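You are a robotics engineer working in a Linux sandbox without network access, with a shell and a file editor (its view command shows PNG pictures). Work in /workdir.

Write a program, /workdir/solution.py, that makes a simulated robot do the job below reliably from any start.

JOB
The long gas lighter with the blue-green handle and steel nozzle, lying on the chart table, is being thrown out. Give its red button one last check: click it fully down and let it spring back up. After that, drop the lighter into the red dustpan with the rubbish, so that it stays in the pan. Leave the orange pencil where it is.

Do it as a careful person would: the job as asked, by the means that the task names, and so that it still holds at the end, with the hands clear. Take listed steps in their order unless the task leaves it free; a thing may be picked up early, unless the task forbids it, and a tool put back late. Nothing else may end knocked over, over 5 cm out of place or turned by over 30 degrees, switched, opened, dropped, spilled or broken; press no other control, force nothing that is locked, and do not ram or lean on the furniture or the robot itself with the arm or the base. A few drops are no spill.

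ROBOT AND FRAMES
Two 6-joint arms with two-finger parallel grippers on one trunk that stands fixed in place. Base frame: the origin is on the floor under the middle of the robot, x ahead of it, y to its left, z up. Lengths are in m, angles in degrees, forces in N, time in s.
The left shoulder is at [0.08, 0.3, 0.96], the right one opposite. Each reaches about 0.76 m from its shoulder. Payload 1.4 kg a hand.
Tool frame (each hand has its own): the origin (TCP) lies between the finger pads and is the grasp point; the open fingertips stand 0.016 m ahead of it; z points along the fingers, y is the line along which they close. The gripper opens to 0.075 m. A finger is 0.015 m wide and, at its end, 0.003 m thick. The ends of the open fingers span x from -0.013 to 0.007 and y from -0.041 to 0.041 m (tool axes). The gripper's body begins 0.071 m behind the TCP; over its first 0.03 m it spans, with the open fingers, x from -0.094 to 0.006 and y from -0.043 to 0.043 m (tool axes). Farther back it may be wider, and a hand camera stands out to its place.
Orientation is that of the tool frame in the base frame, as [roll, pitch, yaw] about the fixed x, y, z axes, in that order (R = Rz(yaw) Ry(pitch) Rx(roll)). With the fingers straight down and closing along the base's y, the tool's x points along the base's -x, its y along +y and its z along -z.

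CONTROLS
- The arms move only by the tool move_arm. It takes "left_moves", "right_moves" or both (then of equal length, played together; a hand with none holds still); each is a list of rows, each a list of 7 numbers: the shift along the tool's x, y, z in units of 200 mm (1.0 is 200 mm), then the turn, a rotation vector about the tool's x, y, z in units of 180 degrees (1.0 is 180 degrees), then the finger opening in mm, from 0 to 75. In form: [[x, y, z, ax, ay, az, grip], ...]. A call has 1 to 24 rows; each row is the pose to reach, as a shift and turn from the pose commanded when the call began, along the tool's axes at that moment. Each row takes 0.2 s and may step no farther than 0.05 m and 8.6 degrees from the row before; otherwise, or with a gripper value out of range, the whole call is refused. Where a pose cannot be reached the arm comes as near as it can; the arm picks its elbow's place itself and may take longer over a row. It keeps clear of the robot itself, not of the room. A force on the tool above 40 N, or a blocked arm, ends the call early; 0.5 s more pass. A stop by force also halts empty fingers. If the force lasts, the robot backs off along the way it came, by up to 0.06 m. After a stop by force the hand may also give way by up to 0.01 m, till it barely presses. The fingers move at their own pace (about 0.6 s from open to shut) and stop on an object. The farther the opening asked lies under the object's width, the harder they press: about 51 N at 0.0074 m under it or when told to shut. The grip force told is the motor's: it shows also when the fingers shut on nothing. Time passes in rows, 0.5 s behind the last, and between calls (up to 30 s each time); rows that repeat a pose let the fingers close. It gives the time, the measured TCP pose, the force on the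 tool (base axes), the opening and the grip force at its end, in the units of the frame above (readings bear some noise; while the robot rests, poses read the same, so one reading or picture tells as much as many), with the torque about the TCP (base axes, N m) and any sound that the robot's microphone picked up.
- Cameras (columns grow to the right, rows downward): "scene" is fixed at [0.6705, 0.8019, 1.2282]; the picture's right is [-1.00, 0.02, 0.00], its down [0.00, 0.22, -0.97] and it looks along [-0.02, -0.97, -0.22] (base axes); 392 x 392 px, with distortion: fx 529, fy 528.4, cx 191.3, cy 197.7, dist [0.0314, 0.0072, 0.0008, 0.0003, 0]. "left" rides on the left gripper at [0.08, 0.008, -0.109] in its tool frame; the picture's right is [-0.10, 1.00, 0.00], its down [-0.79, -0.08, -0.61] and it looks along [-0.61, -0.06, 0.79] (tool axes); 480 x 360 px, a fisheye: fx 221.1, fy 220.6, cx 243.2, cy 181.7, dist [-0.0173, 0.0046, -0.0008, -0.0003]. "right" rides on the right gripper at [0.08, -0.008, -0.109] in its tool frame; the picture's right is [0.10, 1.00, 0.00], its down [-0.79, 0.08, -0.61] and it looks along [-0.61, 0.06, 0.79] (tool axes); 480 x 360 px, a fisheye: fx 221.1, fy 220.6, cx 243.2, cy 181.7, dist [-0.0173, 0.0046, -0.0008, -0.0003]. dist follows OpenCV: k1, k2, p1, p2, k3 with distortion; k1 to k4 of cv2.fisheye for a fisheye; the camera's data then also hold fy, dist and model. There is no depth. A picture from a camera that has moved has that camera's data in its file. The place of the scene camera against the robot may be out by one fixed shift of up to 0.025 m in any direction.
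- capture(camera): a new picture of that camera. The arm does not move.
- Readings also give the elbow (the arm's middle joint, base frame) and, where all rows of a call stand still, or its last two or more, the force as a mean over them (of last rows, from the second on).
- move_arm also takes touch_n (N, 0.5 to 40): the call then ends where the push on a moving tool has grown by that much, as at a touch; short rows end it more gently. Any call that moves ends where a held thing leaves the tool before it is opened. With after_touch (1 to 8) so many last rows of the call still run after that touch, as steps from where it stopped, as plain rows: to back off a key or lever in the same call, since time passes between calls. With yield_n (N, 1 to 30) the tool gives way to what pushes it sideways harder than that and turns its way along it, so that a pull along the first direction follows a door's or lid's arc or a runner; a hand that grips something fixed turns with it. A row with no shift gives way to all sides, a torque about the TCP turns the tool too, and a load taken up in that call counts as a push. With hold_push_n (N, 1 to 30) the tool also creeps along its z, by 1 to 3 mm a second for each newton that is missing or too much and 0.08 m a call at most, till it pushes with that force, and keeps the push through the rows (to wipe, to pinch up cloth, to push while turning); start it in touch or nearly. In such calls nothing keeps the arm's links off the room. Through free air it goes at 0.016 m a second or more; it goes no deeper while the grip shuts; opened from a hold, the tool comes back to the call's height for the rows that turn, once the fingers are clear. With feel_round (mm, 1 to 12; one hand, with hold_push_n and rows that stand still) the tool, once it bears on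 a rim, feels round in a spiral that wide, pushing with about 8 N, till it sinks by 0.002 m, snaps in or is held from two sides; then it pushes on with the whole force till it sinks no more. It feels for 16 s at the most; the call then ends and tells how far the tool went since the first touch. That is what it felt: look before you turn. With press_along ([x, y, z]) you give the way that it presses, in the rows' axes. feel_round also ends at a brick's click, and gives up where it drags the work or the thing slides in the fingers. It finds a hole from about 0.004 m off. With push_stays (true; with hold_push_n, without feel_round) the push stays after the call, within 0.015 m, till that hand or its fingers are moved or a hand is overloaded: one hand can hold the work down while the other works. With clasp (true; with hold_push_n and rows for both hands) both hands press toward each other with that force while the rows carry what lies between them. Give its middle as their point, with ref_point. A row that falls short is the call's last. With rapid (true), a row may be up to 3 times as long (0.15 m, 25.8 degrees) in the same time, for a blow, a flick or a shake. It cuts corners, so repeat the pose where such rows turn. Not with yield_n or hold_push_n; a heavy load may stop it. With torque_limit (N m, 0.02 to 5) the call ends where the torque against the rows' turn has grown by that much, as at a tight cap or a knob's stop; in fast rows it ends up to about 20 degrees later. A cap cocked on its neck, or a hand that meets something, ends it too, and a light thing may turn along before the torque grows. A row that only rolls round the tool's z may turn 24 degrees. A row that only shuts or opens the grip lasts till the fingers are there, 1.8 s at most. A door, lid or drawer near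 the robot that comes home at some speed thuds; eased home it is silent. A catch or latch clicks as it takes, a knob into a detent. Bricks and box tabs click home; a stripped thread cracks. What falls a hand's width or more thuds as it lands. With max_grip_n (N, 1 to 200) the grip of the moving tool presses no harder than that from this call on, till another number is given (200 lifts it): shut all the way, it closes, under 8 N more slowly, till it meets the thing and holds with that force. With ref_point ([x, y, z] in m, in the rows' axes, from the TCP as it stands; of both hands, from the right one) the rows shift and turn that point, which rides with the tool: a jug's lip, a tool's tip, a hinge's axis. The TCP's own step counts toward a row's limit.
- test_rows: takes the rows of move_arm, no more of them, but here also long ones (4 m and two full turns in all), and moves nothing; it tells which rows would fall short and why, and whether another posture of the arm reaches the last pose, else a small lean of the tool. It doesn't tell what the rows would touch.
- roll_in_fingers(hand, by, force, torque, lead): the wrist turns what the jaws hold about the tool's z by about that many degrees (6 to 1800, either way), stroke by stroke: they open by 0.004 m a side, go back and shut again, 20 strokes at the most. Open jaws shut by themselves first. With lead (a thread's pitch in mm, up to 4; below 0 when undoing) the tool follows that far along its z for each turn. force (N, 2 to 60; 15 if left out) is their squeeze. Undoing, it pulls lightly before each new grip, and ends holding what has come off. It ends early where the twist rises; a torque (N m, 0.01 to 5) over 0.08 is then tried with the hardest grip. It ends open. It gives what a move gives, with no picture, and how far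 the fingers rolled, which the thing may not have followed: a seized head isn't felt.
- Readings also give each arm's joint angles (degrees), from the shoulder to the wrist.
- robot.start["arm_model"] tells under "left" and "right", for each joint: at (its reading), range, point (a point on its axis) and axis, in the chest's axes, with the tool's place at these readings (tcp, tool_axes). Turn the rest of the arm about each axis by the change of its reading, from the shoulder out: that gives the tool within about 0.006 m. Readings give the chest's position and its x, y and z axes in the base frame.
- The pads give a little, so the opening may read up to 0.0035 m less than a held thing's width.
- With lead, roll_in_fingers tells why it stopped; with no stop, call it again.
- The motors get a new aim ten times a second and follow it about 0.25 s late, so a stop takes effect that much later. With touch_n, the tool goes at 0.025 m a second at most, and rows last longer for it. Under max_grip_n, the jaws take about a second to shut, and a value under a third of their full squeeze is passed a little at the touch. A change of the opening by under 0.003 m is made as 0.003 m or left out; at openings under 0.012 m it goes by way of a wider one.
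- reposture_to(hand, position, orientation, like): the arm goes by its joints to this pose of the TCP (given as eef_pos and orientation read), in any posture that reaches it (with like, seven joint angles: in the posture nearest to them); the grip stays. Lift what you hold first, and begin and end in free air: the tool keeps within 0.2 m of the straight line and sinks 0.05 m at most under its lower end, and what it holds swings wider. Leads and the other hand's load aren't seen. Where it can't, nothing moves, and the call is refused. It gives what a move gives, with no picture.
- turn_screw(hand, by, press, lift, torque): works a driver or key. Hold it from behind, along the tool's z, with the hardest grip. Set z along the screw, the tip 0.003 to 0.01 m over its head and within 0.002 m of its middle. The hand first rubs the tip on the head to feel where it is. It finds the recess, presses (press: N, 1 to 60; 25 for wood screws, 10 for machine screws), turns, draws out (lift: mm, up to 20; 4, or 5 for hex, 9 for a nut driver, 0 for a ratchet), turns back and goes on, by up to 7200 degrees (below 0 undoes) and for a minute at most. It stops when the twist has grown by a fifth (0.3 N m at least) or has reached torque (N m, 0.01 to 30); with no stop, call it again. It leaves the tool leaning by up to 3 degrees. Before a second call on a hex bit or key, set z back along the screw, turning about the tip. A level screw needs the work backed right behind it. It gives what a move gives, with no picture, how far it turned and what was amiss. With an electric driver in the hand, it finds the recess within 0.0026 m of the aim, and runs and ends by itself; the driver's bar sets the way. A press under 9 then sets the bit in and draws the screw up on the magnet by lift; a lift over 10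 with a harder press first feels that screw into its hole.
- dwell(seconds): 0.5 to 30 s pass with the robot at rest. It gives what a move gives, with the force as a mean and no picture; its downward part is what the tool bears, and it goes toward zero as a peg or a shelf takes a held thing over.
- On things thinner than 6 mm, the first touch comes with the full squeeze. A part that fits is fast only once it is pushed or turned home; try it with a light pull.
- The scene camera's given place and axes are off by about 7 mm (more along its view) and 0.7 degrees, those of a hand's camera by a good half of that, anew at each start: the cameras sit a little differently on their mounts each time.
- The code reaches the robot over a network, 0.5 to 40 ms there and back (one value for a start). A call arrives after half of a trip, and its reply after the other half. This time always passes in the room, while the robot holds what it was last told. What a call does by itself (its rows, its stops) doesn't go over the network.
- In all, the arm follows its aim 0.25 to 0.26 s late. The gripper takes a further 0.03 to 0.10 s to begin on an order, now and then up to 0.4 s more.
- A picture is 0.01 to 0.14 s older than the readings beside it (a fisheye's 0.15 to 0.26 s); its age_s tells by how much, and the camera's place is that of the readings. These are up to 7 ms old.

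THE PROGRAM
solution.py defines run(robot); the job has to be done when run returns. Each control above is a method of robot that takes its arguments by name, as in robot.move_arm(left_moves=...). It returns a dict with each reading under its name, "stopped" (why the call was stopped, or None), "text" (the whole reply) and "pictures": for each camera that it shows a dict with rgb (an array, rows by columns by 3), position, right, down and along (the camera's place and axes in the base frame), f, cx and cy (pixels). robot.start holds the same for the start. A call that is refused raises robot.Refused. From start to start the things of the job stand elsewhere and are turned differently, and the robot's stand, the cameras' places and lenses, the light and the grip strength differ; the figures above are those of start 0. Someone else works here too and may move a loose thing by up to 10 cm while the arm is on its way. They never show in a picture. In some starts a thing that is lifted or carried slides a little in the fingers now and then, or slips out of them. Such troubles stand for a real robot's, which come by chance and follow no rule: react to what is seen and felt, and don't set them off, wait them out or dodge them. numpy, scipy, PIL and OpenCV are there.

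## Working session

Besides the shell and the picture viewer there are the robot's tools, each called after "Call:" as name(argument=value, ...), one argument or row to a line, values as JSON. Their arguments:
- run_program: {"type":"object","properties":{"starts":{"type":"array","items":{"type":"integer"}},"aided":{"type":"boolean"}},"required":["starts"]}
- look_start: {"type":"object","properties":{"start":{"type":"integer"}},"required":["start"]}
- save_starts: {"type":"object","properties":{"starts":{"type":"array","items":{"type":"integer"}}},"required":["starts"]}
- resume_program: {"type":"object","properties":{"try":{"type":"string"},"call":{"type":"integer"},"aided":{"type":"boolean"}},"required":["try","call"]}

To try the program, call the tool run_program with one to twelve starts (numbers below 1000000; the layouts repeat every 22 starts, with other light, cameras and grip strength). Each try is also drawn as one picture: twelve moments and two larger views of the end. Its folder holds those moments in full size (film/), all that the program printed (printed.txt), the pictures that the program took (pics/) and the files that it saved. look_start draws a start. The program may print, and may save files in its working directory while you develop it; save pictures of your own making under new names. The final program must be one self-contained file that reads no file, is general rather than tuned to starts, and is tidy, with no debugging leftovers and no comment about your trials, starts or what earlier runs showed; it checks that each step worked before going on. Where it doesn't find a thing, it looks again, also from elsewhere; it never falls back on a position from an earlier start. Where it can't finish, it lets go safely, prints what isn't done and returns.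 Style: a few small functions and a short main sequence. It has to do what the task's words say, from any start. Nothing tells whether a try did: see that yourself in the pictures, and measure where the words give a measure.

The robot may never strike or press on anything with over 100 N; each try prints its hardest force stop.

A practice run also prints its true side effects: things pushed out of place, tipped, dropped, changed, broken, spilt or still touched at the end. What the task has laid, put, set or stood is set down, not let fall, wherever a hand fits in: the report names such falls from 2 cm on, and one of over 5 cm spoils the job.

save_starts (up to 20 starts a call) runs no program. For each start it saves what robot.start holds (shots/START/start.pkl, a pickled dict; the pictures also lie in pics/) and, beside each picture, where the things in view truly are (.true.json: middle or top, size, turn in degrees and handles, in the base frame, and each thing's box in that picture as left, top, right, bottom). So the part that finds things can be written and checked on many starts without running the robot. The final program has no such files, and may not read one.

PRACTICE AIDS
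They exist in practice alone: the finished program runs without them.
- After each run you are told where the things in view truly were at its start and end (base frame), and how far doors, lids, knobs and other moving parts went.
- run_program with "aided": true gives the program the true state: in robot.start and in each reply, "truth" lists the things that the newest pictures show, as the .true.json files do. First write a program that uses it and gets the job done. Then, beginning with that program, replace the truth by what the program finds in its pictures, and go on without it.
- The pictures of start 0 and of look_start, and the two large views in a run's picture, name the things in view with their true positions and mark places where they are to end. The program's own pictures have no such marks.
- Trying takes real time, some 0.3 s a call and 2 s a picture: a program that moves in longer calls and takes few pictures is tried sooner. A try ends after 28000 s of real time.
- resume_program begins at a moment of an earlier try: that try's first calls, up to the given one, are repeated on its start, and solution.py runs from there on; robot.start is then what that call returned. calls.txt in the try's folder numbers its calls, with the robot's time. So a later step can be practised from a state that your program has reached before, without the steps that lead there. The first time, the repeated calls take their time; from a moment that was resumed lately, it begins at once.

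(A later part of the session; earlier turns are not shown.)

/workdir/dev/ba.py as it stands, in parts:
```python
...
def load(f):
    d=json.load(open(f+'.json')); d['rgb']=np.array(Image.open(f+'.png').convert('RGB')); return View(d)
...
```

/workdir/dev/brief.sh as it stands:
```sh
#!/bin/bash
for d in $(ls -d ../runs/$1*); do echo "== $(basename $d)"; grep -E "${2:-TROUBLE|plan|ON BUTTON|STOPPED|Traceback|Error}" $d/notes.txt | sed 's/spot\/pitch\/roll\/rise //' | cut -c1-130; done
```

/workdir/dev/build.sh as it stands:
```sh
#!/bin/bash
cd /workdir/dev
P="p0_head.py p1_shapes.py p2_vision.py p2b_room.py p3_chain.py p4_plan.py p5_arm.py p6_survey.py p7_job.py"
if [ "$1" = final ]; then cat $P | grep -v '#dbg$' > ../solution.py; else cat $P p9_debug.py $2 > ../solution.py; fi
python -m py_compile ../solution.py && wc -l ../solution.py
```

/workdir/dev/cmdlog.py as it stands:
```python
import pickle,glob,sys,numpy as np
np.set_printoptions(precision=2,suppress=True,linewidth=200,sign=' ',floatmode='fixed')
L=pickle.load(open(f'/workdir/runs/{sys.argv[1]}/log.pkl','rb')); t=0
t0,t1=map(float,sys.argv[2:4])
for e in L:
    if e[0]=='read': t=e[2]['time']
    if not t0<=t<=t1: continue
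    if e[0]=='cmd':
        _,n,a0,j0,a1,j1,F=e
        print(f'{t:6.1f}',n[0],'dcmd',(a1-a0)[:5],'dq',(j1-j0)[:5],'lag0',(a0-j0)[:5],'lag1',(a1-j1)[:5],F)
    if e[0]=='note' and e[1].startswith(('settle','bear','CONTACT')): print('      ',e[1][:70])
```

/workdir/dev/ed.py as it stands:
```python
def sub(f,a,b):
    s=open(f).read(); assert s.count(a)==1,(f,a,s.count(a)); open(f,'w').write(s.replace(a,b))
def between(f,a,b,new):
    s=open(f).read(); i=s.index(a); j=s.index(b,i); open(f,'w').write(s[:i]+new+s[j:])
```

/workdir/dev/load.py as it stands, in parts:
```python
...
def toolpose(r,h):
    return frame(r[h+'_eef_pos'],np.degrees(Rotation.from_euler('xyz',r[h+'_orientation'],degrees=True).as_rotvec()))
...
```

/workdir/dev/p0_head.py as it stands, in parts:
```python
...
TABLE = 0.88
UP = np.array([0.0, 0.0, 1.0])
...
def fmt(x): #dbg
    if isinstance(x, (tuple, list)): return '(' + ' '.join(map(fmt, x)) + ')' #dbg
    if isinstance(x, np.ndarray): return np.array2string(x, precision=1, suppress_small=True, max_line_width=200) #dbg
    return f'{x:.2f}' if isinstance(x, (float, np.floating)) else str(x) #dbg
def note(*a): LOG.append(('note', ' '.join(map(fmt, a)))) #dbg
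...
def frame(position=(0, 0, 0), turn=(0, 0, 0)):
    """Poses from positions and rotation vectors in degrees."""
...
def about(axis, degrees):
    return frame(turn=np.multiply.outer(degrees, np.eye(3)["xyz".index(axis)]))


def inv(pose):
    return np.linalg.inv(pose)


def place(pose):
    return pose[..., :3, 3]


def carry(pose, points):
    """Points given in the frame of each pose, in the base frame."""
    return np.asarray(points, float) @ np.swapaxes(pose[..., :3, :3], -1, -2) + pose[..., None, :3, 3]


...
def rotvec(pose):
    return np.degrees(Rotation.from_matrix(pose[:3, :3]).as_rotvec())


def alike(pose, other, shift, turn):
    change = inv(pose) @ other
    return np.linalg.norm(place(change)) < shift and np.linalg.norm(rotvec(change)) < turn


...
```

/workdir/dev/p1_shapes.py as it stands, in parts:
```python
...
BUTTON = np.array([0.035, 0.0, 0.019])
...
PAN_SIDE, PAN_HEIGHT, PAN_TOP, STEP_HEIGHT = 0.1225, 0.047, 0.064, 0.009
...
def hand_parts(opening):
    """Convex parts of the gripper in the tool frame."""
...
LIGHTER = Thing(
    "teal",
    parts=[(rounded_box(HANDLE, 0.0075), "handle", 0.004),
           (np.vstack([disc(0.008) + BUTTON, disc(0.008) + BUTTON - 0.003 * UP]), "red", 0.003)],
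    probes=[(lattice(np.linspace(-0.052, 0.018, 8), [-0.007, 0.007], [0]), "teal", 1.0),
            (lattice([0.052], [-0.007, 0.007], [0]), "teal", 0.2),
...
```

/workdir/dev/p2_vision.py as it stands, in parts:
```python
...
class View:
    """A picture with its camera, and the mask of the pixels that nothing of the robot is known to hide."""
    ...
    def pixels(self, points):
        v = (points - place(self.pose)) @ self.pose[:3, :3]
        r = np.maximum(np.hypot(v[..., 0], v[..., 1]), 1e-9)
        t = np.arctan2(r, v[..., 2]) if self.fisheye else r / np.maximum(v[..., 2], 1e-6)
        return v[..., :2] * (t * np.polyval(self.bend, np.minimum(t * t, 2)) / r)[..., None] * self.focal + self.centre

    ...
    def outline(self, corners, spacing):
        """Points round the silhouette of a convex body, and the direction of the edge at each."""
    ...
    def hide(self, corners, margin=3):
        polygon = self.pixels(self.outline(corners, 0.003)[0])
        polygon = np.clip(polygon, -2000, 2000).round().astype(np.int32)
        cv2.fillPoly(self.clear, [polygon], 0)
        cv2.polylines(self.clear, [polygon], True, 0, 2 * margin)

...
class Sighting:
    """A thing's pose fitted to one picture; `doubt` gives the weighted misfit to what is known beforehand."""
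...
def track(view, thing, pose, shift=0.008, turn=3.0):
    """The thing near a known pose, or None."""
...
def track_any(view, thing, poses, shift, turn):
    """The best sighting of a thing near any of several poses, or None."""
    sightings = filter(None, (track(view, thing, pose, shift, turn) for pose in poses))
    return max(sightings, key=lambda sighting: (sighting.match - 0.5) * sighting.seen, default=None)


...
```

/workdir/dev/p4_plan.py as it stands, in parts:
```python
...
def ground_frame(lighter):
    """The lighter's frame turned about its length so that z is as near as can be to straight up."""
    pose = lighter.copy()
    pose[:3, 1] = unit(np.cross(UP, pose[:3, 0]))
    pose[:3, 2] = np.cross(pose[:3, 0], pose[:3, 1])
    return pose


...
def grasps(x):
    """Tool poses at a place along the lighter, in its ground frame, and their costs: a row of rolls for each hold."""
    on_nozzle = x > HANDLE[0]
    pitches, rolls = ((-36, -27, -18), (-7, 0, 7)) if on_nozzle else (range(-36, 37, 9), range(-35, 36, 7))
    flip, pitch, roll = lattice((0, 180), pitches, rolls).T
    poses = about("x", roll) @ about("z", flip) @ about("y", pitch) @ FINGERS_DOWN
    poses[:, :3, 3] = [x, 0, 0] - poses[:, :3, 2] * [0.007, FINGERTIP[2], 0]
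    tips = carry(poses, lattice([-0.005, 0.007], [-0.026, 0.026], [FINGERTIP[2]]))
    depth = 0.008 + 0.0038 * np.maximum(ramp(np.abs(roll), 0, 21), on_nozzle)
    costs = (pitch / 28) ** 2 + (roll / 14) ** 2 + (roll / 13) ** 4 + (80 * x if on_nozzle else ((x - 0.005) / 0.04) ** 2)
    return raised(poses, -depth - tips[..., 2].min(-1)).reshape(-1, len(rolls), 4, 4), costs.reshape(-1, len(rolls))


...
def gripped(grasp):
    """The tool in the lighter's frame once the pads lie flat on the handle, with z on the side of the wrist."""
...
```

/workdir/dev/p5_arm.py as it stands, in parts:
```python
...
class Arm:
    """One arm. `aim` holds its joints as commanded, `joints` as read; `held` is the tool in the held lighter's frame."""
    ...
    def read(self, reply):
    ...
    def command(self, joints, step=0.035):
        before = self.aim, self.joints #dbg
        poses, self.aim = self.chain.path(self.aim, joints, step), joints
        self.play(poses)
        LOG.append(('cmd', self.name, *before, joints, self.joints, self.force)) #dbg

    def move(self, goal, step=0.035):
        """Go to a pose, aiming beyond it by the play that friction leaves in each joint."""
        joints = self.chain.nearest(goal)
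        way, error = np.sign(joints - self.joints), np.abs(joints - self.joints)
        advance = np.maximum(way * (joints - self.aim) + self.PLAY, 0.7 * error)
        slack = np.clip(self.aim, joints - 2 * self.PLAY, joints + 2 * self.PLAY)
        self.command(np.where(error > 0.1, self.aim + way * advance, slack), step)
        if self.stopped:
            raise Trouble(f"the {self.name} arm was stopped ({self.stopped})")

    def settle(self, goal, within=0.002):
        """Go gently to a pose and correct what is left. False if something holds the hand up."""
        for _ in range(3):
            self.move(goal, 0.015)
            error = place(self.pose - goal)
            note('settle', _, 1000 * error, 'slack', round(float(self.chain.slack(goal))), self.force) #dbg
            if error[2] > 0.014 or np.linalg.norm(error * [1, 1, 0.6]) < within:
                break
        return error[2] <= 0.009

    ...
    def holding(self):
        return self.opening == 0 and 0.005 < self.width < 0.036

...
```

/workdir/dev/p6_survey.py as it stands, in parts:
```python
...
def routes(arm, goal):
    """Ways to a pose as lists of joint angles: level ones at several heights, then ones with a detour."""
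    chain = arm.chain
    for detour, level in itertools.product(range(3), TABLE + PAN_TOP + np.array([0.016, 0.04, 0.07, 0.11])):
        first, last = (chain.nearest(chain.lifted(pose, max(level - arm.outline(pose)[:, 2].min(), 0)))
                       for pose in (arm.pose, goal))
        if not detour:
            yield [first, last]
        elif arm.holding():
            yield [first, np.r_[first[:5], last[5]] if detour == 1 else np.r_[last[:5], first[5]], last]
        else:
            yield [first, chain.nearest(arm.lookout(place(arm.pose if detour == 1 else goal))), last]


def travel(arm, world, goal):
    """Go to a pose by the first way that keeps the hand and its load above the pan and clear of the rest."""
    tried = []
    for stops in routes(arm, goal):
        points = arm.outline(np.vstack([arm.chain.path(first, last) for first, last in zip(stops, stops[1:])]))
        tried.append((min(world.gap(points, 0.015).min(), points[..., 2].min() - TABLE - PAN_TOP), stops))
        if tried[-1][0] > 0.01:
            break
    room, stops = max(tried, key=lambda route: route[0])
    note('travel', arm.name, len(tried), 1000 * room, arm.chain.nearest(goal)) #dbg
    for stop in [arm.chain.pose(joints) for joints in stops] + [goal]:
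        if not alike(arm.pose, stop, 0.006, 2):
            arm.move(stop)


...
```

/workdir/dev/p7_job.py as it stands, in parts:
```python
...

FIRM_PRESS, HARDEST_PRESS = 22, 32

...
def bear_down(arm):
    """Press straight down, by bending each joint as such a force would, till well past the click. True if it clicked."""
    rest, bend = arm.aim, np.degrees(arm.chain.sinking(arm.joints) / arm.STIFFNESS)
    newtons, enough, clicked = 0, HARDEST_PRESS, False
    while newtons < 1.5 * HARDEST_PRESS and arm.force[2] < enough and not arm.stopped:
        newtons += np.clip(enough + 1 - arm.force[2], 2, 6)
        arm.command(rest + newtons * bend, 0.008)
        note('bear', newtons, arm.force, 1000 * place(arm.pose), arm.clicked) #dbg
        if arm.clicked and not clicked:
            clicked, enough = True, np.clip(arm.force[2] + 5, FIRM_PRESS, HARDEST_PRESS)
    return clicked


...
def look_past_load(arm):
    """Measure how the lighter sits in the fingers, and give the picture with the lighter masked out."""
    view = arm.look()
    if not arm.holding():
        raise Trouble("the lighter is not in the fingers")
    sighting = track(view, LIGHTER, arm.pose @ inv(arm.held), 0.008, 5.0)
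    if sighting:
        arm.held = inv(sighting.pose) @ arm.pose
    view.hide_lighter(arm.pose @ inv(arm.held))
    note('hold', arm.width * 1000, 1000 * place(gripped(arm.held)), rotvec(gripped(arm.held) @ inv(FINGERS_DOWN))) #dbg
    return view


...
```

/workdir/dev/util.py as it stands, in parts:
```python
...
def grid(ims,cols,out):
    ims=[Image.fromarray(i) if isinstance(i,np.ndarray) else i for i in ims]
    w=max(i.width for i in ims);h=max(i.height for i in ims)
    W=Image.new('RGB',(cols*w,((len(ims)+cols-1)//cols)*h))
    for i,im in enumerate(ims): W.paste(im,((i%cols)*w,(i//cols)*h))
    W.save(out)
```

```bash
cd /workdir/dev; cat > t32.py <<'EOF'
exec(open('load.py').read())
import pickle,glob
def holds(prefixes):
    for path in sorted(sum([glob.glob(f'/workdir/runs/{a}*/log.pkl') for a in prefixes],[])):
        L=pickle.load(open(path,'rb')); seq=[]; ref=None; cur=None
        for e in L:
            if e[0]=='view': v=e
            if e[0]=='fit' and e[1]=='teal': fit=e[2]
            if e[0]=='read': lastread=e
            if e[0]=='note' and e[1].startswith('before grip'):
                if seq: yield path.split('/')[-2],held,seq
                seq=[]; ref=None; cur=None
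                tool=toolpose(lastread[2],lastread[1]); held=inv(fit)@ground_frame(fit)@gripped(inv(ground_frame(fit))@tool)
            if e[0]=='read' and 0.005<e[2][e[1]+'_gripper_width']<0.036 and e[2][e[1]+'_gripper_force']>10:
                T={t['name']:t for t in e[2].get('truth',[])}
                if 'lighter button' in T:
                    tool=toolpose(e[2],e[1]); b=carry(inv(tool),[T['lighter button']['centre']])[0]; ax=np.array(T['lighter button']['axis'])@tool[:3,:3]
                    a=np.degrees(np.arctan2(ax[0],ax[2]))
                    if ref is None: ref=(a,b)
                    cur=(a-ref[0],1000*(b-ref[1]))
            if e[0]=='note' and e[1].startswith('hold'):
                view=View(v[2]); view.pose=v[3]; view.tool=v[4]
                for part in hand_parts(v[5]): view.hide(carry(v[4],part))
                seq.append((view,cur))
        if seq: yield path.split('/')[-2],held,seq
def overlap(view,pose):
    drawn=np.zeros(view.clear.shape,np.float32)
    for corners,_,_ in LIGHTER.parts:
        cv2.fillPoly(drawn,[np.clip(view.pixels(view.outline(carry(pose,corners),0.003)[0]),-2000,2000).round().astype(np.int32)],1)
    near=cv2.dilate(drawn,np.ones((41,41)))
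    seen=np.maximum(view.masks['teal'],view.masks['button']*drawn)*near
    return (np.minimum(drawn,seen)*view.clear).sum()/(np.maximum(drawn,seen)*view.clear).sum()
def rel(held,new):
    a,b=inv(held),inv(new)
    ang=lambda p: np.degrees(np.arctan2(p[0,2],p[2,2]))
    return (ang(b)-ang(a)+180)%360-180, 1000*(carry(b,[BUTTON])[0]-carry(a,[BUTTON])[0])
def sight(view,pose,shift=.008,turn=5):
    def doubt(other):
        change=inv(pose)@other; return np.r_[place(change)/shift,rotvec(change)/turn]
    return Sighting(view,LIGHTER,pose,doubt)
if __name__=='__main__':
  for run,held0,seq in holds(sys.argv[1:]):
    held=held0; print(run, 'x',round(1000*held0[0,3]), 'flip' if inv(held0)[0,0]>0 else '')
    for view,cur in seq:
        ss=[sight(view,view.tool@about('y',p)@inv(held)) for p in (0,-12,12,-25,25)]
        io=[overlap(view,s.pose) for s in ss]
        k=int(np.argmax(io))
        new=inv(ss[k].pose)@view.tool
        r=rel(held0,new); r0=rel(held0,inv(ss[0].pose)@view.tool)
        print('   true',fmt(cur), '| best',k,fmt(r),f'm {ss[k].match:.2f} io {io[k]:.2f}','| single',fmt(r0[0]),f'm {ss[0].match:.2f} io {io[0]:.2f}')
        held=new
EOF
time python t32.py 009 010 011 | cut -c1-170
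```

```text
009_start11 x 7 flip
   true (-0.08 [ 0.3 -0.6 -0.2]) | best 4 (15.20 [-2.4  0.   1. ]) m 0.60 io 0.83 | single -0.08 m 0.96 io 0.77
   true (-2.35 [-0.5 -3.2  6.8]) | best 0 (-3.56 [ 3.3 -0.4  3.8]) m 0.94 io 0.86 | single -3.56 m 0.94 io 0.86
009_start11 x 2 
   true (0.43 [-1.1  0.8  0.6]) | best 0 (-2.22 [-2.6  0.1  1.9]) m 0.86 io 0.67 | single -2.22 m 0.86 io 0.67
009_start11 x -7 
   true (-5.62 [0.3 1.4 0.2]) | best 0 (126.81 [ 0.9  0.3 -0.7]) m 1.00 io 0.86 | single 126.81 m 1.00 io 0.86
   true (-3.25 [-2.2  0.8  1.1]) | best 4 (92.63 [ 8.3  1.3 20.3]) m 0.90 io 0.91 | single 95.88 m 0.94 io 0.82
   true (-3.52 [-0.3 -0.1  2.2]) | best 0 (109.83 [ 6.8  1.7 19.3]) m 0.84 io 0.90 | single 109.83 m 0.84 io 0.90
009_start2 x 37 flip
   true (-0.18 [ 0.4 -1.2  1. ]) | best 0 (-0.15 [-1.3  0.  -2.7]) m 0.93 io 0.77 | single -0.15 m 0.93 io 0.77
   true (0.86 [  0.5 -17.8   2.3]) | best 1 (2.65 [-1.9 -0.2  1.8]) m 0.78 io 0.62 | single 2.80 m 0.78 io 0.62
   true (0.16 [ -2.4 -18.5   3.4]) | best 0 (3.16 [-1.8 -0.2  1.5]) m 0.75 io 0.52 | single 3.16 m 0.75 io 0.52
   true (0.16 [ -2.4 -17.7   3.9]) | best 1 (3.10 [-1.5 -0.2  1.1]) m 0.76 io 0.52 | single 3.22 m 0.75 io 0.52
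   true (0.33 [ -3.  -17.5   3.7]) | best 0 (2.88 [-2.9 -0.3  3.4]) m 0.91 io 0.60 | single 2.88 m 0.91 io 0.60
   true (0.30 [ -1.4 -16.8   4.1]) | best 0 (3.16 [-2.1 -0.4  1.8]) m 0.80 io 0.62 | single 3.16 m 0.80 io 0.62
009_start3 x 1 
   true (-0.35 [ 1.1 -0.7  1.9]) | best 1 (-0.86 [-0.9  0.9  3.7]) m 0.91 io 0.91 | single -0.55 m 0.91 io 0.91
   true (1.20 [ 9.1 -1.2  2.2]) | best 3 (-1.41 [-1.   1.2  3.8]) m 0.83 io 0.93 | single -0.42 m 0.84 io 0.93
   true (1.39 [10.4 -0.7  2.2]) | best 1 (-0.82 [-0.7  1.3  3.8]) m 0.84 io 0.93 | single -0.41 m 0.85 io 0.93
009_start5 x 39 flip
   true (0.06 [0.7 0.1 0.4]) | best 4 (28.99 [-0.9  0.8  1.6]) m 0.48 io 0.68 | single 1.06 m 0.72 io 0.60
   true (2.43 [-4.7 14.9  4.6]) | best 1 (5.32 [1.8 0.6 3. ]) m 0.86 io 0.56 | single 29.62 m 0.47 io 0.54
   true (2.43 [-4.7 15.   4.6]) | best 0 (5.10 [1.3 0.6 3.7]) m 0.86 io 0.56 | single 5.10 m 0.86 io 0.56
   true (3.30 [-4.6 17.4  7.6]) | best 0 (6.35 [1.4 0.6 5.5]) m 0.86 io 0.45 | single 6.35 m 0.86 io 0.45
   true (4.02 [-2.9 17.1  5.6]) | best 0 (6.36 [1.4 0.6 5.5]) m 0.89 io 0.50 | single 6.36 m 0.89 io 0.50
009_start6 x 39 flip
   true (6.26 [ 9.6  0.6 15. ]) | best 2 (7.36 [11.   0.7 13.1]) m 0.77 io 0.44 | single -12.71 m 0.52 io 0.32
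   true (5.67 [11.8 -3.5  9.6]) | best 0 (7.23 [11.4 -0.1 13. ]) m 0.44 io 0.45 | single 7.23 m 0.44 io 0.45
009_start8 x 8 flip
   true (-0.36 [-0.2  1.  -0.1]) | best 2 (9.30 [-3.4 -1.2 -0.5]) m 0.30 io 0.78 | single -0.25 m 0.93 io 0.68
   true (2.22 [-2.8  5.7  1.6]) | best 3 (-0.57 [-1.3 -3.2 -1.2]) m 0.95 io 0.70 | single -0.33 m 0.95 io 0.70
009_start8 x -12 
   true (0.74 [-0.1  1.9  1.6]) | best 4 (30.06 [16.7 -0.7  6.9]) m 0.20 io 0.34 | single 20.92 m 0.86 io 0.28
   true (16.13 [-4.  -9.2  6.3]) | best 3 (18.03 [-5.5  0.6 -1.8]) m 0.90 io 0.85 | single 32.68 m 0.30 io 0.75
   true (12.67 [-4.2 -9.5  7.7]) | best 2 (45.14 [5.5 0.4 9.7]) m 0.67 io 0.91 | single 76.10 m 0.71 io 0.83
010_start10 x 39 flip
   true (0.27 [1.5 0.8 1.2]) | best 4 (23.52 [2.6 1.5 0.9]) m 0.35 io 0.68 | single 0.04 m 0.62 io 0.65
   true (0.43 [-1.9 -5.  -3.6]) | best 0 (22.44 [ 2.4  2.  -1. ]) m 0.32 io 0.70 | single 22.44 m 0.32 io 0.70
010_start12 x 39 flip
   true (1.82 [0.  0.1 2. ]) | best 2 (1.92 [-1.6 -0.1  2.6]) m 0.91 io 0.30 | single 1.74 m 0.88 io 0.30
   true (4.72 [-5.9 -0.7  2.4]) | best 2 (5.29 [-1.2 -0.2  5.1]) m 0.84 io 0.55 | single 5.10 m 0.86 io 0.55
010_start13 x 38 flip
   true (-0.07 [1.  0.7 0.8]) | best 0 (0.69 [-1.9  1.2 -0.5]) m 0.83 io 0.19 | single 0.69 m 0.83 io 0.19
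   true (2.78 [ 3.5 -4.  -2.9]) | best 0 (3.88 [-1.2  1.   2.8]) m 0.57 io 0.19 | single 3.88 m 0.57 io 0.19
010_start14 x 1 
   true (-0.06 [-0.6 -0.2  0.6]) | best 4 (-0.24 [-0.3 -1.6  0.4]) m 0.90 io 0.90 | single -0.70 m 0.90 io 0.90
   true (-0.85 [ 1.  -4.5  1.3]) | best 1 (-1.18 [-0.5 -2.   0.3]) m 0.85 io 0.94 | single -0.94 m 0.85 io 0.93
010_start15 x 37 flip
   true (0.19 [ 0.1  0.1 -0.1]) | best 4 (0.58 [ 1.  -1.2 -1.4]) m 0.95 io 0.82 | single 0.18 m 0.95 io 0.82
   true (2.68 [2.1 4.8 4.6]) | best 0 (3.27 [ 1.7 -1.1  1.4]) m 0.93 io 0.85 | single 3.27 m 0.93 io 0.85
   true (2.45 [5.9 4.6 5.6]) | best 1 (3.20 [ 1.5 -1.1  1.5]) m 0.93 io 0.85 | single 3.32 m 0.93 io 0.85
010_start7 x 38 flip
   true (0.13 [-0.3  0.2  0.7]) | best 4 (25.57 [-0.3  1.9  1.7]) m 0.45 io 0.42 | single -3.59 m 0.52 io 0.39
   true (6.54 [1.9 0.3 3.4]) | best 0 (33.81 [9.4 1.9 1.7]) m 0.36 io 0.44 | single 33.81 m 0.36 io 0.44
010_start9 x 38 flip
   true (0.16 [ 0.3 -0.3  0.2]) | best 0 (-0.45 [-0.8 -0.4 -1.9]) m 0.92 io 0.72 | single -0.45 m 0.92 io 0.72
   true (0.05 [ 7.   1.1 -2.6]) | best 2 (1.54 [-1.4 -0.3  0.8]) m 0.67 io 0.73 | single 0.54 m 0.55 io 0.72
   true (1.29 [-2.6  1.3  5.6]) | best 0 (0.99 [-2.2 -0.5  3.3]) m 0.94 io 0.75 | single 0.99 m 0.94 io 0.75
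   true (0.25 [ 8.3  1.6 -1.9]) | best 2 (1.46 [-1.9 -0.5  2.7]) m 0.57 io 0.74 | single 1.03 m 0.61 io 0.72
011_start10 x 9 flip
   true (0.61 [0.4 0.3 1.4]) | best 0 (-0.22 [-0.4 -1.1 -2.8]) m 0.94 io 0.77 | single -0.22 m 0.94 io 0.77
   true (0.04 [-1.  -6.   3.5]) | best 2 (-0.43 [-0.6 -1.4 -2.3]) m 0.94 io 0.71 | single -0.58 m 0.94 io 0.71
011_start16 x 40 flip
   true (0.34 [2.  0.1 0.8]) | best 2 (12.32 [ 2.4 -0.3 -2.7]) m 0.41 io 0.71 | single 2.17 m 0.54 io 0.61
   true (8.14 [ 4.6 -1.6  3.3]) | best 2 (19.01 [ 3.9 -0.4  3.2]) m 0.62 io 0.55 | single 9.80 m 0.30 io 0.49
011_start16 x -32 
   true (0.29 [0.7 0.9 0.8]) | best 0 (0.41 [0.8 1.4 2.4]) m 0.87 io 0.69 | single 0.41 m 0.87 io 0.69
   true (2.44 [ 4.5 -2.1  0.2]) | best 2 (4.11 [3.5 0.5 5.9]) m 0.84 io 0.86 | single 3.36 m 0.87 io 0.85
011_start17 x 40 flip
   true (0.29 [-0.6 -0.3  0.6]) | best 2 (0.11 [-0.1 -1.  -1. ]) m 0.92 io 0.75 | single -0.03 m 0.92 io 0.74
   true (3.35 [-9.3  2.6  4.2]) | best 2 (-0.18 [-0.6 -1.3  0.1]) m 0.94 io 0.73 | single -0.31 m 0.94 io 0.73
011_start20 x 37 flip
   true (0.23 [ 0.6 -1.  -0.3]) | best 0 (0.07 [-0.2 -0.3 -2.7]) m 0.96 io 0.84 | single 0.07 m 0.96 io 0.84
   true (29.97 [ 0.9  8.7 24.2]) | best 4 (26.66 [ 3.8  0.4 16.4]) m 0.49 io 0.56 | single -2.84 m 0.43 io 0.41
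real	0m24.914s
user	0m24.839s
sys	0m0.186s
```

```bash
cd /workdir/dev; cat > t33.py <<'EOF'
__name__='x'
exec(open('t32.py').read())
want=eval(sys.argv[1]); ims=[]
for run,idx in want:
    seqs=[s for r,h,s in holds([run]) if r==run]; view,cur=sum(seqs,[])[idx]
    im=view.rgb.astype(np.uint8)[60:360,100:400].copy()
    m=(np.dstack([view.masks['handle']]*3)*255*(0.4+0.6*view.clear[...,None])).astype(np.uint8)[60:360,100:400]
    m[...,0]=np.maximum(m[...,0],(view.masks['red']*255)[60:360,100:400])
    ims+= [im,m]
grid(ims,4,'/tmp/z.png')
EOF
python t33.py "[('011_start20',1),('009_start6',0),('009_start6',1),('010_start7',0),('010_start13',1),('011_start16',1),('010_start10',1),('009_start5',0)]"
```

```text
(no output)
```

View /tmp/z.png

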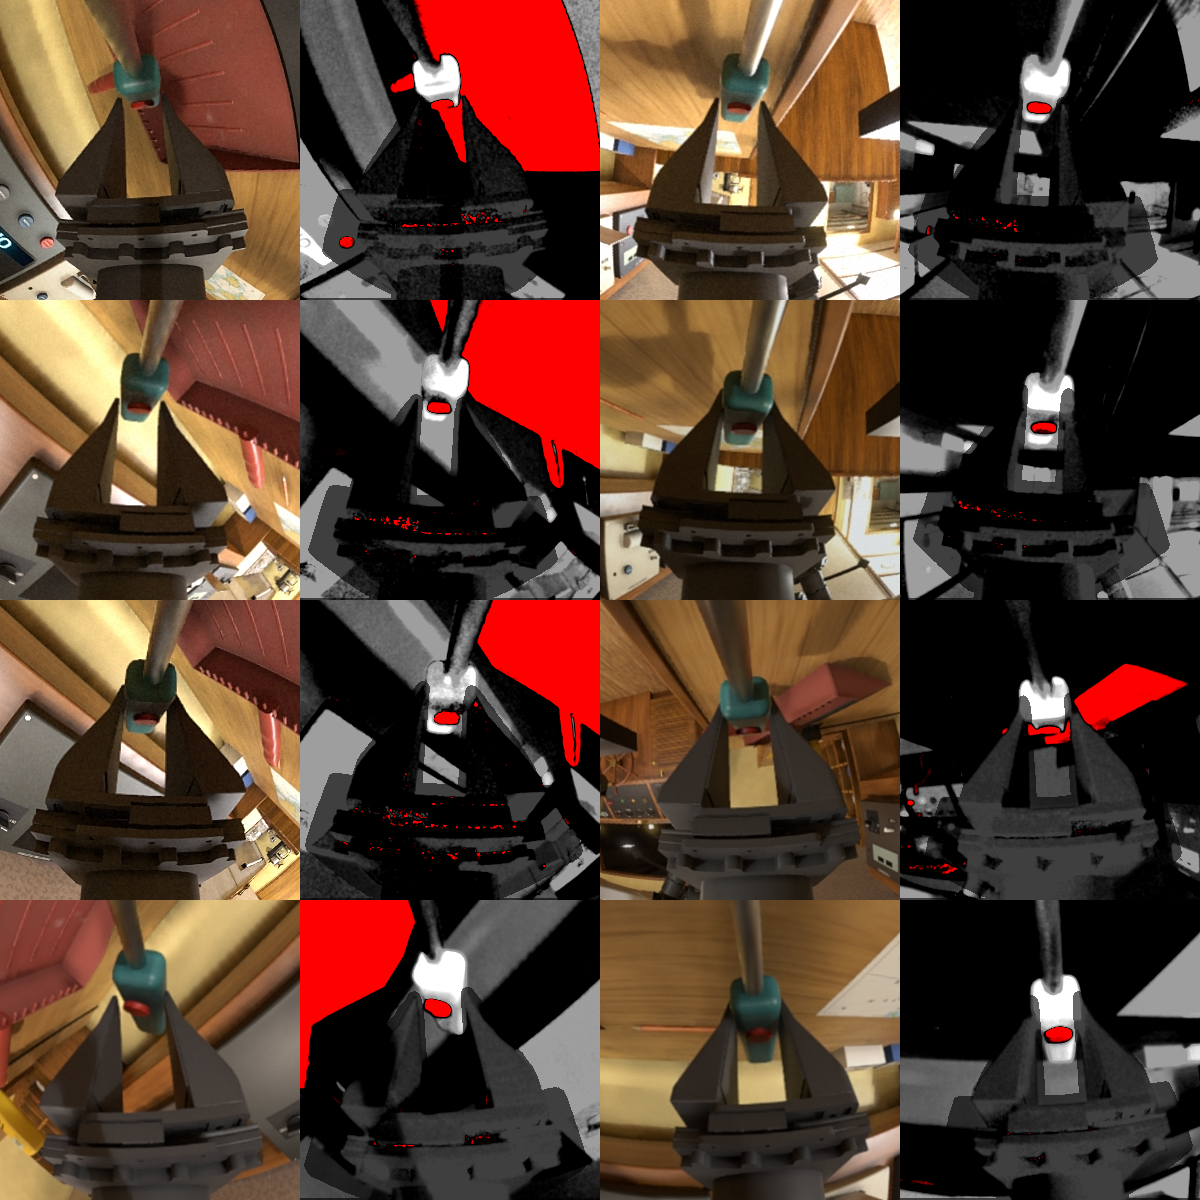

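```bash
cd /workdir/dev; cat > t34.py <<'EOF'
__name__='x'
exec(open('t32.py').read())
for run,held0,seq in holds(['009','010','011']):
    held=held0; line=f'{run} x{round(1000*held0[0,3])}'
    for view,cur in seq:
        starts=[view.tool@about('y',p)@frame([0,0,z])@inv(held) for p,z in ((0,0),(0,.012),(-15,.006),(15,.006),(-28,.01),(28,.01))]
        ss=[sight(view,s) for s in starts]
        m=[s.match+0.1*s.detail-0.004*abs(rel(held,inv(s.pose)@view.tool)[0]) for s in ss]
        k=int(np.argmax(m))
        if ss[k].match>0.45: held=inv(ss[k].pose)@view.tool
        r=rel(held0,held)
        line+=f' | {cur[0]:.0f},{cur[1][2]:.0f} -> {r[0]:.0f},{r[1][2]:.0f} (k{k} {ss[k].match:.2f})'
    print(line)
EOF
time python t34.py
```

```text
009_start11 x7 | -0,-0 -> 0,-1 (k3 0.96) | -2,7 -> -4,4 (k3 0.94)
009_start11 x2 | 0,1 -> -2,2 (k1 0.86)
009_start11 x-7 | -6,0 -> 90,-1 (k2 1.00) | -3,1 -> 103,-14 (k2 1.00) | -4,2 -> 80,-12 (k0 1.00)
009_start2 x37 | -0,1 -> 0,-3 (k3 0.93) | 1,2 -> 3,2 (k0 0.78) | 0,3 -> 3,2 (k4 0.75) | 0,4 -> 3,2 (k1 0.75) | 0,4 -> 3,4 (k1 0.93) | 0,4 -> 3,2 (k0 0.80)
009_start3 x1 | -0,2 -> -0,4 (k3 0.91) | 1,2 -> -1,3 (k2 0.85) | 1,2 -> -0,4 (k1 0.85)
009_start5 x39 | 0,0 -> 1,-2 (k0 0.72) | 2,5 -> 5,3 (k0 0.86) | 2,5 -> 5,4 (k0 0.88) | 3,8 -> 6,6 (k2 0.88) | 4,6 -> 6,6 (k2 0.93)
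009_start6 x39 | 6,15 -> 7,14 (k3 0.86) | 6,10 -> 7,17 (k1 0.46)
009_start8 x8 | -0,-0 -> -0,-1 (k1 0.93) | 2,2 -> -0,-1 (k0 0.95)
009_start8 x-12 | 1,2 -> 18,0 (k2 0.96) | 16,6 -> 26,-1 (k1 0.97) | 13,8 -> 55,10 (k3 0.67)
010_start10 x39 | 0,1 -> -0,2 (k1 0.65) | 0,-4 -> 0,3 (k0 0.58)
010_start12 x39 | 2,2 -> 2,3 (k1 0.91) | 5,2 -> 5,6 (k2 0.89)
010_start13 x38 | -0,1 -> 0,-0 (k2 0.83) | 3,-3 -> 4,3 (k0 0.61)
010_start14 x1 | -0,1 -> -1,0 (k3 0.90) | -1,1 -> -1,0 (k3 0.88)
010_start15 x37 | 0,-0 -> -0,-1 (k2 0.95) | 3,5 -> 3,2 (k2 0.93) | 2,6 -> 3,2 (k2 0.93)
010_start7 x38 | 0,1 -> -4,1 (k1 0.52) | 7,3 -> 24,5 (k5 0.59)
010_start9 x38 | 0,0 -> -0,-2 (k0 0.92) | 0,-3 -> 1,1 (k0 0.55) | 1,6 -> 1,4 (k2 0.94) | 0,-2 -> 1,3 (k0 0.54)
011_start10 x9 | 1,1 -> -0,-3 (k3 0.94) | 0,3 -> -0,-2 (k3 0.94)
011_start16 x40 | 0,1 -> 2,1 (k0 0.54) | 8,3 -> 12,5 (k0 0.58)
011_start16 x-32 | 0,1 -> 0,3 (k1 0.87) | 2,0 -> 3,6 (k0 0.89)
011_start17 x40 | 0,1 -> -0,-1 (k0 0.92) | 3,4 -> -1,1 (k4 0.94)
011_start20 x37 | 0,-0 -> 0,-2 (k1 0.96) | 30,24 -> 35,18 (k5 0.67)
real	0m28.888s
user	0m28.820s
sys	0m0.184s
```

```bash
cd /workdir/dev; ./brief.sh 011 "bear|CONTACT"; cat snd.py btn.py; python snd.py 011 | cut -c1-250
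```

```text
== 011_start10
CONTACT [-1.6  0.8  1.3] [-0.6  0.6  2.4]
bear 6.00 [-6.6  0.6  6.7] [602.6 288.2 926.9] True
bear 12.00 [ 2.1 -0.4 16.1] [602.1 288.4 922.9] True
bear 18.00 [-2.1 -0.5 20.7] [599.9 288.1 918.6] False
bear 20.30 [-0.8  0.7 23. ] [600.  288.1 917.6] False
== 011_start16
CONTACT [-0.8 -0.3  0.7] [-0.5 -0.1  2.5]
bear 6.00 [ 0.7 -0.4  9.7] [624.  148.4 929.3] False
bear 12.00 [-1.9  0.2 14.5] [623.  148.3 924.5] True
bear 18.00 [-2.6 -0.7 20.8] [621.  148.8 919.5] False
bear 20.20 [-5.6  0.9 20. ] [620.8 148.6 918.5] False
bear 23.20 [-2.   0.  24.3] [620.3 148.7 911.9] False
== 011_start17
CONTACT [-0.6 -0.6  1.8] [-0.3  0.4  0. ]
bear 6.00 [-9.7  3.6  5.3] [562.2 191.2 920.9] False
bear 12.00 [ 0.8  0.4 13.6] [561.4 190.4 918.7] True
bear 18.00 [-5.1  1.2 17.6] [560.7 191.5 916.8] False
bear 23.40 [-1.8  0.  24.8] [559.  191.2 914.4] False
== 011_start20
CONTACT [-1.4  1.2  1.9] [4.7 0.6 1.9]
bear 6.00 [-6.3 -0.3  6.6] [567.6 222.2 926.3] False
bear 12.00 [-6.7 -0.1 11.9] [566.7 222.9 923. ] True
bear 18.00 [ 0.1 -0.7 19. ] [565.7 222.3 920.6] False
bear 22.00 [ 0.3  0.9 24.8] [564.7 222.8 918.1] False
import pickle,glob,sys,numpy as np
for path in sorted(sum([glob.glob(f'/workdir/runs/{a}*/log.pkl') for a in sys.argv[1:]],[])):
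    L=pickle.load(open(path,'rb')); o=[]; last=None; note=''
    for i,e in enumerate(L):
        if e[0]=='note': note=e[1][:12]
        if e[0]=='read':
            h=[l for l in e[2].get('text','').split('\n') if 'heard' in l]
            if h:
                b=[t for t in e[2].get('truth',[]) if t['name']=='lighter button']
                o.append(f"t={e[2]['time']} {h[0]} [{note}] F={e[2][e[1]+'_wrist_force'][2]} btn={b[0]['now'] if b else None} key={e[2].get('heard')}")
    print(path.split('/')[-2],' | '.join(o))
import pickle,glob,sys,numpy as np
for path in sorted(sum([glob.glob(f'/workdir/runs/{a}*/log.pkl') for a in sys.argv[1:]],[])):
    L=pickle.load(open(path,'rb')); o=[]; last=None
    for e in L:
        if e[0]=='read': last=e
        if e[0]=='note' and e[1].startswith('bear'):
            b=[t for t in last[2].get('truth',[]) if t['name']=='lighter button']
            o.append(f"{float(e[1].split()[1]):.0f}/{last[2][last[1]+'_wrist_force'][2]:.0f}:{1000*b[0]['now']:.1f}" if b else '?')
    print(path.split('/')[-2],' '.join(o))
011_start10 t=31.9 heard: click [CONTACT [-1.] F=6.7 btn=0.0009 key=click | t=33.5 heard: click [bear 6.00 [-] F=16.1 btn=0.0029 key=click
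011_start16 t=31.3 heard: click [bear 6.00 [ ] F=14.5 btn=0.0029 key=click
011_start17 t=34.1 heard: click [bear 6.00 [-] F=13.6 btn=0.0024 key=click
011_start20 t=33.2 heard: click [bear 6.00 [-] F=11.9 btn=0.0023 key=click
```

```bash
cd /workdir/dev; cat > t35.py <<'EOF'
exec(open('load.py').read())
import pickle,glob
for path in sorted(sum([glob.glob(f'/workdir/runs/{a}*/log.pkl') for a in sys.argv[1:]],[])):
    L=pickle.load(open(path,'rb')); aim={}; D=[]
    for e in L:
        if e[0]=='cmd': aim[e[1]]=e[4]; last=e
        if e[0]=='view' and e[1] in aim and last[1]==e[1] and abs(last[6][2])<12: D.append(last[4]-last[5])
    D=np.array(D); print(path.split('/')[-2],len(D),np.round(D.min(0),2),np.round(D.max(0),2))
    print('    ',np.round(np.abs(D/Arm.PLAY).max(1),1))
EOF
python t35.py 011
```

```text
011_start10 12 [-0.19 -1.28 -1.03 -1.54 -0.48 -0.45] [0.26 0.98 1.34 0.57 0.39 0.45]
     [0.8 1.2 3.1 3.5 4.  1.2 2.1 2.7 1.3 2.2 7.7 2.9]
011_start16 23 [-0.22 -1.4  -1.94 -1.4  -0.46 -0.29] [0.72 1.41 0.79 0.99 0.79 0.8 ]
     [1.5 1.9 0.9 3.2 2.7 2.9 1.4 2.2 2.4 3.1 2.4 1.7 4.1 1.7 2.6 4.5 5.9 2.4 2.7 2.8 3.6 7.  5. ]
011_start17 12 [-0.22 -1.33 -1.1  -0.49 -0.34 -0.53] [0.29 1.3  0.78 1.06 0.48 0.28]
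     [1.9 0.9 1.8 1.2 2.4 3.3 1.4 1.6 1.8 2.4 2.  5.3]
011_start20 13 [-0.5  -1.39 -1.24 -0.86 -0.4  -0.44] [0.47 1.24 0.58 0.44 0.3  0.56]
     [2.8 1.3 3.8 1.3 1.5 2.1 3.5 2.  2.2 2.4 2.  4.3 2.6]
```

```bash
cd /workdir/dev; python - <<'EOF'
import pickle,glob,collections
for path in sorted(glob.glob('/workdir/runs/009*/log.pkl')+glob.glob('/workdir/runs/01[01]*/log.pkl')):
    L=pickle.load(open(path,'rb'))
    for e in L:
        if e[0]=='read' and ('reach' in e[2].get('text','') or 'short' in e[2].get('text','')):
            r=e[2]; print(path.split('/')[-2], r['time'], r['stopped'], [k for k in r if not k.startswith(('left','right'))]); print('   ',[l[:200] for l in r['text'].split('\n') if 'reach' in l or 'short' in l])
EOF
```

```text
011_start16 129.0 None ['stopped', 'text', 'time', 'chest position', 'chest axes', 'truth']
    ["left hand out of reach, approached as far as the arm can: row 1 (row 1: the arm can't take that pose from this posture; short by 0.0 m and 3.0 degrees)"]
```

```bash
cd /workdir/dev; python cmdlog.py 011_start16 120 150 | cut -c1-220
```

```text
 120.8 l dcmd [ 0.00 -5.56 -2.23  1.98  0.00] dq [ 0.00 -5.73 -1.68  1.58 -0.01] lag0 [ 0.07 -1.52  0.63 -0.95 -0.22] lag1 [ 0.07 -1.34  0.09 -0.56 -0.21] [ 2.80 -0.70 -2.80]
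 123.5 l dcmd [ -2.12   3.69  -9.46  30.51 -36.29] dq [ -1.79   2.07  -9.24  30.12 -36.07] lag0 [ 0.07 -1.34  0.09 -0.56 -0.21] lag1 [-0.26  0.28 -0.14 -0.17 -0.43] [-0.40 -0.30 -1.00]
 124.2 l dcmd [ 0.00  1.89  1.84 -1.01 -0.11] dq [-0.10  1.59  1.77 -1.18 -0.08] lag0 [-0.26  0.28 -0.14 -0.17 -0.43] lag1 [-0.16  0.58 -0.06 -0.01 -0.46] [ 2.40 -0.60  2.80]
 126.7 l dcmd [ 0.00  6.22 -0.42 -0.37  0.00] dq [-0.07  6.35 -0.33 -0.15 -0.17] lag0 [-0.16  0.63 -0.16  0.05 -0.46] lag1 [-0.09  0.50 -0.25 -0.18 -0.29] [-13.00   3.90  -3.70]
       settle 0 [-0.2 -1.  -1.7] slack 22 [-13.    3.9  -3.7]
 127.7 l dcmd [ 0.00  3.57 -1.23  0.83  0.00] dq [-0.01  2.23 -2.79  0.39 -1.70] lag0 [-0.09  0.50 -0.25 -0.18 -0.29] lag1 [-0.08  1.84  1.30  0.26  1.41] [ 4.40  0.60  5.80]
       settle 0 [ 4.5 -7.7 19.8] slack 20 [4.4 0.6 5.8]
 131.2 l dcmd [ 2.40 -5.47 -6.39  6.63 -2.29] dq [ 2.70 -8.67  7.00 -2.06 -2.11] lag0 [-0.18  1.92  1.44  0.18  1.48] lag1 [ -0.48   5.12 -11.95   8.88   1.30] [ 9.60 -2.10  1.10]
 133.3 l dcmd [  0.12 -11.05  -2.17   1.10  -0.76] dq [  0.68 -14.01   1.69  -0.10  -1.13] lag0 [ -0.48   5.12 -11.95   8.88   1.30] lag1 [ -1.04   8.09 -15.81  10.08   1.67] [ 5.80 -1.10  3.50]
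 136.9 l dcmd [ 37.51 -51.39  46.84   8.60  37.35] dq [ 42.22 -47.30  40.03  12.14  33.02] lag0 [ -1.04   8.09 -15.81  10.08   1.67] lag1 [-5.75  4.00 -9.00  6.53  6.00] [ 2.10  1.50  2.90]
 137.6 l dcmd [-4.15  3.32 -6.53  0.10  4.01] dq [-4.11  1.82 -4.67 -0.28  4.08] lag0 [-5.75  4.00 -9.00  6.53  6.00] lag1 [ -5.79   5.50 -10.86   6.91   5.92] [-2.30  0.10 -4.50]
 139.9 r dcmd [ 45.37  20.24 -17.43  -2.36   0.54] dq [ 44.72  19.63 -16.62  -1.81   1.23] lag0 [-0.17 -0.34  0.20  0.61  0.42] lag1 [ 0.48  0.26 -0.61  0.06 -0.27] [-5.10 -4.50 -6.20]
 146.8 r dcmd [  9.26  44.58 -32.62  -9.71   7.41] dq [  9.45  43.66 -31.74  -9.72   6.18] lag0 [ 0.51  0.28 -0.61  0.15 -0.44] lag1 [ 0.32  1.20 -1.49  0.16  0.79] [-10.20  -7.60  -4.20]
 149.6 r dcmd [ 0.58  1.85  7.33 -4.87  0.27] dq [ 0.48  1.63  7.62 -5.64  0.54] lag0 [ 0.32  1.18 -1.44  0.12  0.79] lag1 [ 0.42  1.41 -1.73  0.90  0.52] [ 4.50  1.90  1.80]
       settle 0 [-0.9 -2.8 -4.2] slack 15 [4.5 1.9 1.8]
```

```bash
cd /workdir/dev; cp -r bak1 bak0; cp p*.py bak1/; python - <<'EOF'
from ed import *
sub('p7_job.py','''    sighting = track(view, LIGHTER, arm.pose @ inv(arm.held), 0.008, 5.0)
''','''    slides = frame(np.outer([0, 0.012, 0.006, 0.006, 0.01, 0.01], UP), np.outer([0, 0, -15, 15, -28, 28], [0, 1, 0]))
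    sighting = track_any(view, LIGHTER, arm.pose @ slides @ inv(arm.held), 0.008, 5.0)
''')
sub('p7_job.py','''        newtons += np.clip(enough + 1 - arm.force[2], 2, 6)
''','''        newtons += np.clip(enough + 1 - arm.force[2], 2, 7) if newtons else FIRST_PRESS
''')
sub('p7_job.py','FIRM_PRESS, HARDEST_PRESS = 22, 32','FIRST_PRESS, FIRM_PRESS, HARDEST_PRESS = 18, 22, 32')
sub('p4_plan.py','((x - 0.005) / 0.04) ** 2)','((x - 0.005) / 0.028) ** 2)')
sub('p5_arm.py','''        slack = np.clip(self.aim, joints - 2 * self.PLAY, joints + 2 * self.PLAY)
        self.command(np.where(error > 0.1, self.aim + way * advance, slack), step)
''','''        stay = np.clip(self.aim, joints - 2 * self.PLAY, joints + 2 * self.PLAY)
        self.command(np.where(error > 0.1, self.aim + way * advance, stay), step)
''')
sub('p5_arm.py','''    def settle(self, goal''','''    def check_aim(self):
        """In free air the readings lie close to the command; if they do not, the robot has changed the command."""
        if np.abs(self.aim - self.joints).max() > 2.5:
            note('REANCHOR', self.aim - self.joints) #dbg
            self.aim = self.joints

    def settle(self, goal''')
sub('p6_survey.py','''        if not alike(arm.pose, stop, 0.006, 2):
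            arm.move(stop)
''','''        arm.check_aim()
        if not alike(arm.pose, stop, 0.006, 2):
            arm.move(stop)
''')
sub('p6_survey.py','''    chain = arm.chain
    for detour, level in itertools.product(range(3), TABLE + PAN_TOP + np.array([0.016, 0.04, 0.07, 0.11])):
''','''    chain, lowest = arm.chain, TABLE + PAN_TOP + (0.04 if arm.holding() else 0.016)
    for detour, level in itertools.product(range(3), lowest + np.array([0, 0.025, 0.055, 0.09])):
''')
EOF
cat > t34.py <<'EOF'
__name__='x'
exec(open('t32.py').read())
for run,held0,seq in holds(['009','010','011']):
    held=held0; line=f'{run} x{round(1000*held0[0,3])}'
    for view,cur in seq:
        slides = frame(np.outer([0, 0.012, 0.006, 0.006, 0.01, 0.01], UP), np.outer([0, 0, -15, 15, -28, 28], [0, 1, 0]))
        s = track_any(view, LIGHTER, view.tool @ slides @ inv(held), 0.008, 5.0)
        if s: held=inv(s.pose)@view.tool
        r=rel(held0,held)
        line+=f' | {cur[0]:.0f},{cur[1][2]:.0f} -> {r[0]:.0f},{r[1][2]:.0f} ({s.match if s else 0:.2f})'
    print(line)
EOF
time python t34.py; ./build.sh
```

```text
009_start11 x7 | -0,-0 -> -0,-1 (0.96) | -2,7 -> -4,4 (0.94)
009_start11 x2 | 0,1 -> -2,2 (0.86)
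009_start11 x-7 | -6,0 -> 89,-1 (1.00) | -3,1 -> 77,-1 (0.94) | -4,2 -> 115,-0 (0.94)
009_start2 x37 | -0,1 -> -0,-3 (0.93) | 1,2 -> 3,2 (0.78) | 0,3 -> 3,1 (0.75) | 0,4 -> 3,1 (0.75) | 0,4 -> 3,4 (0.93) | 0,4 -> 34,9 (0.73)
009_start3 x1 | -0,2 -> -1,4 (0.91) | 1,2 -> -1,3 (0.85) | 1,2 -> -0,4 (0.85)
009_start5 x39 | 0,0 -> 1,-2 (0.72) | 2,5 -> 5,3 (0.86) | 2,5 -> 5,4 (0.88) | 3,8 -> 6,6 (0.88) | 4,6 -> 6,6 (0.93)
009_start6 x39 | 6,15 -> 7,15 (0.84) | 6,10 -> 7,15 (0.00)
009_start8 x8 | -0,-0 -> -0,-2 (0.93) | 2,2 -> -0,-1 (0.95)
009_start8 x-12 | 1,2 -> 18,0 (0.96) | 16,6 -> 27,-1 (0.97) | 13,8 -> 102,-30 (0.78)
010_start10 x39 | 0,1 -> -0,2 (0.65) | 0,-4 -> -0,2 (0.00)
010_start12 x39 | 2,2 -> 2,3 (0.91) | 5,2 -> 5,6 (0.89)
010_start13 x38 | -0,1 -> 1,-0 (0.83) | 3,-3 -> 1,-0 (0.00)
010_start14 x1 | -0,1 -> -1,0 (0.90) | -1,1 -> -1,0 (0.88)
010_start15 x37 | 0,-0 -> 0,-1 (0.95) | 3,5 -> 3,1 (0.93) | 2,6 -> 3,2 (0.93)
010_start7 x38 | 0,1 -> 0,0 (0.00) | 7,3 -> 0,0 (0.00)
010_start9 x38 | 0,0 -> -0,-2 (0.92) | 0,-3 -> -0,-2 (0.00) | 1,6 -> 1,3 (0.94) | 0,-2 -> 1,3 (0.00)
011_start10 x9 | 1,1 -> -0,-3 (0.94) | 0,3 -> -0,-2 (0.94)
011_start16 x40 | 0,1 -> 23,7 (0.67) | 8,3 -> 8,7 (0.63)
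011_start16 x-32 | 0,1 -> -0,3 (0.89) | 2,0 -> 3,6 (0.89)
011_start17 x40 | 0,1 -> -0,-1 (0.92) | 3,4 -> -0,1 (0.94)
011_start20 x37 | 0,-0 -> 0,-3 (0.96) | 30,24 -> 32,19 (0.65)
1243 ../solution.py
real	0m30.803s
user	0m30.590s
sys	0m0.251s
```

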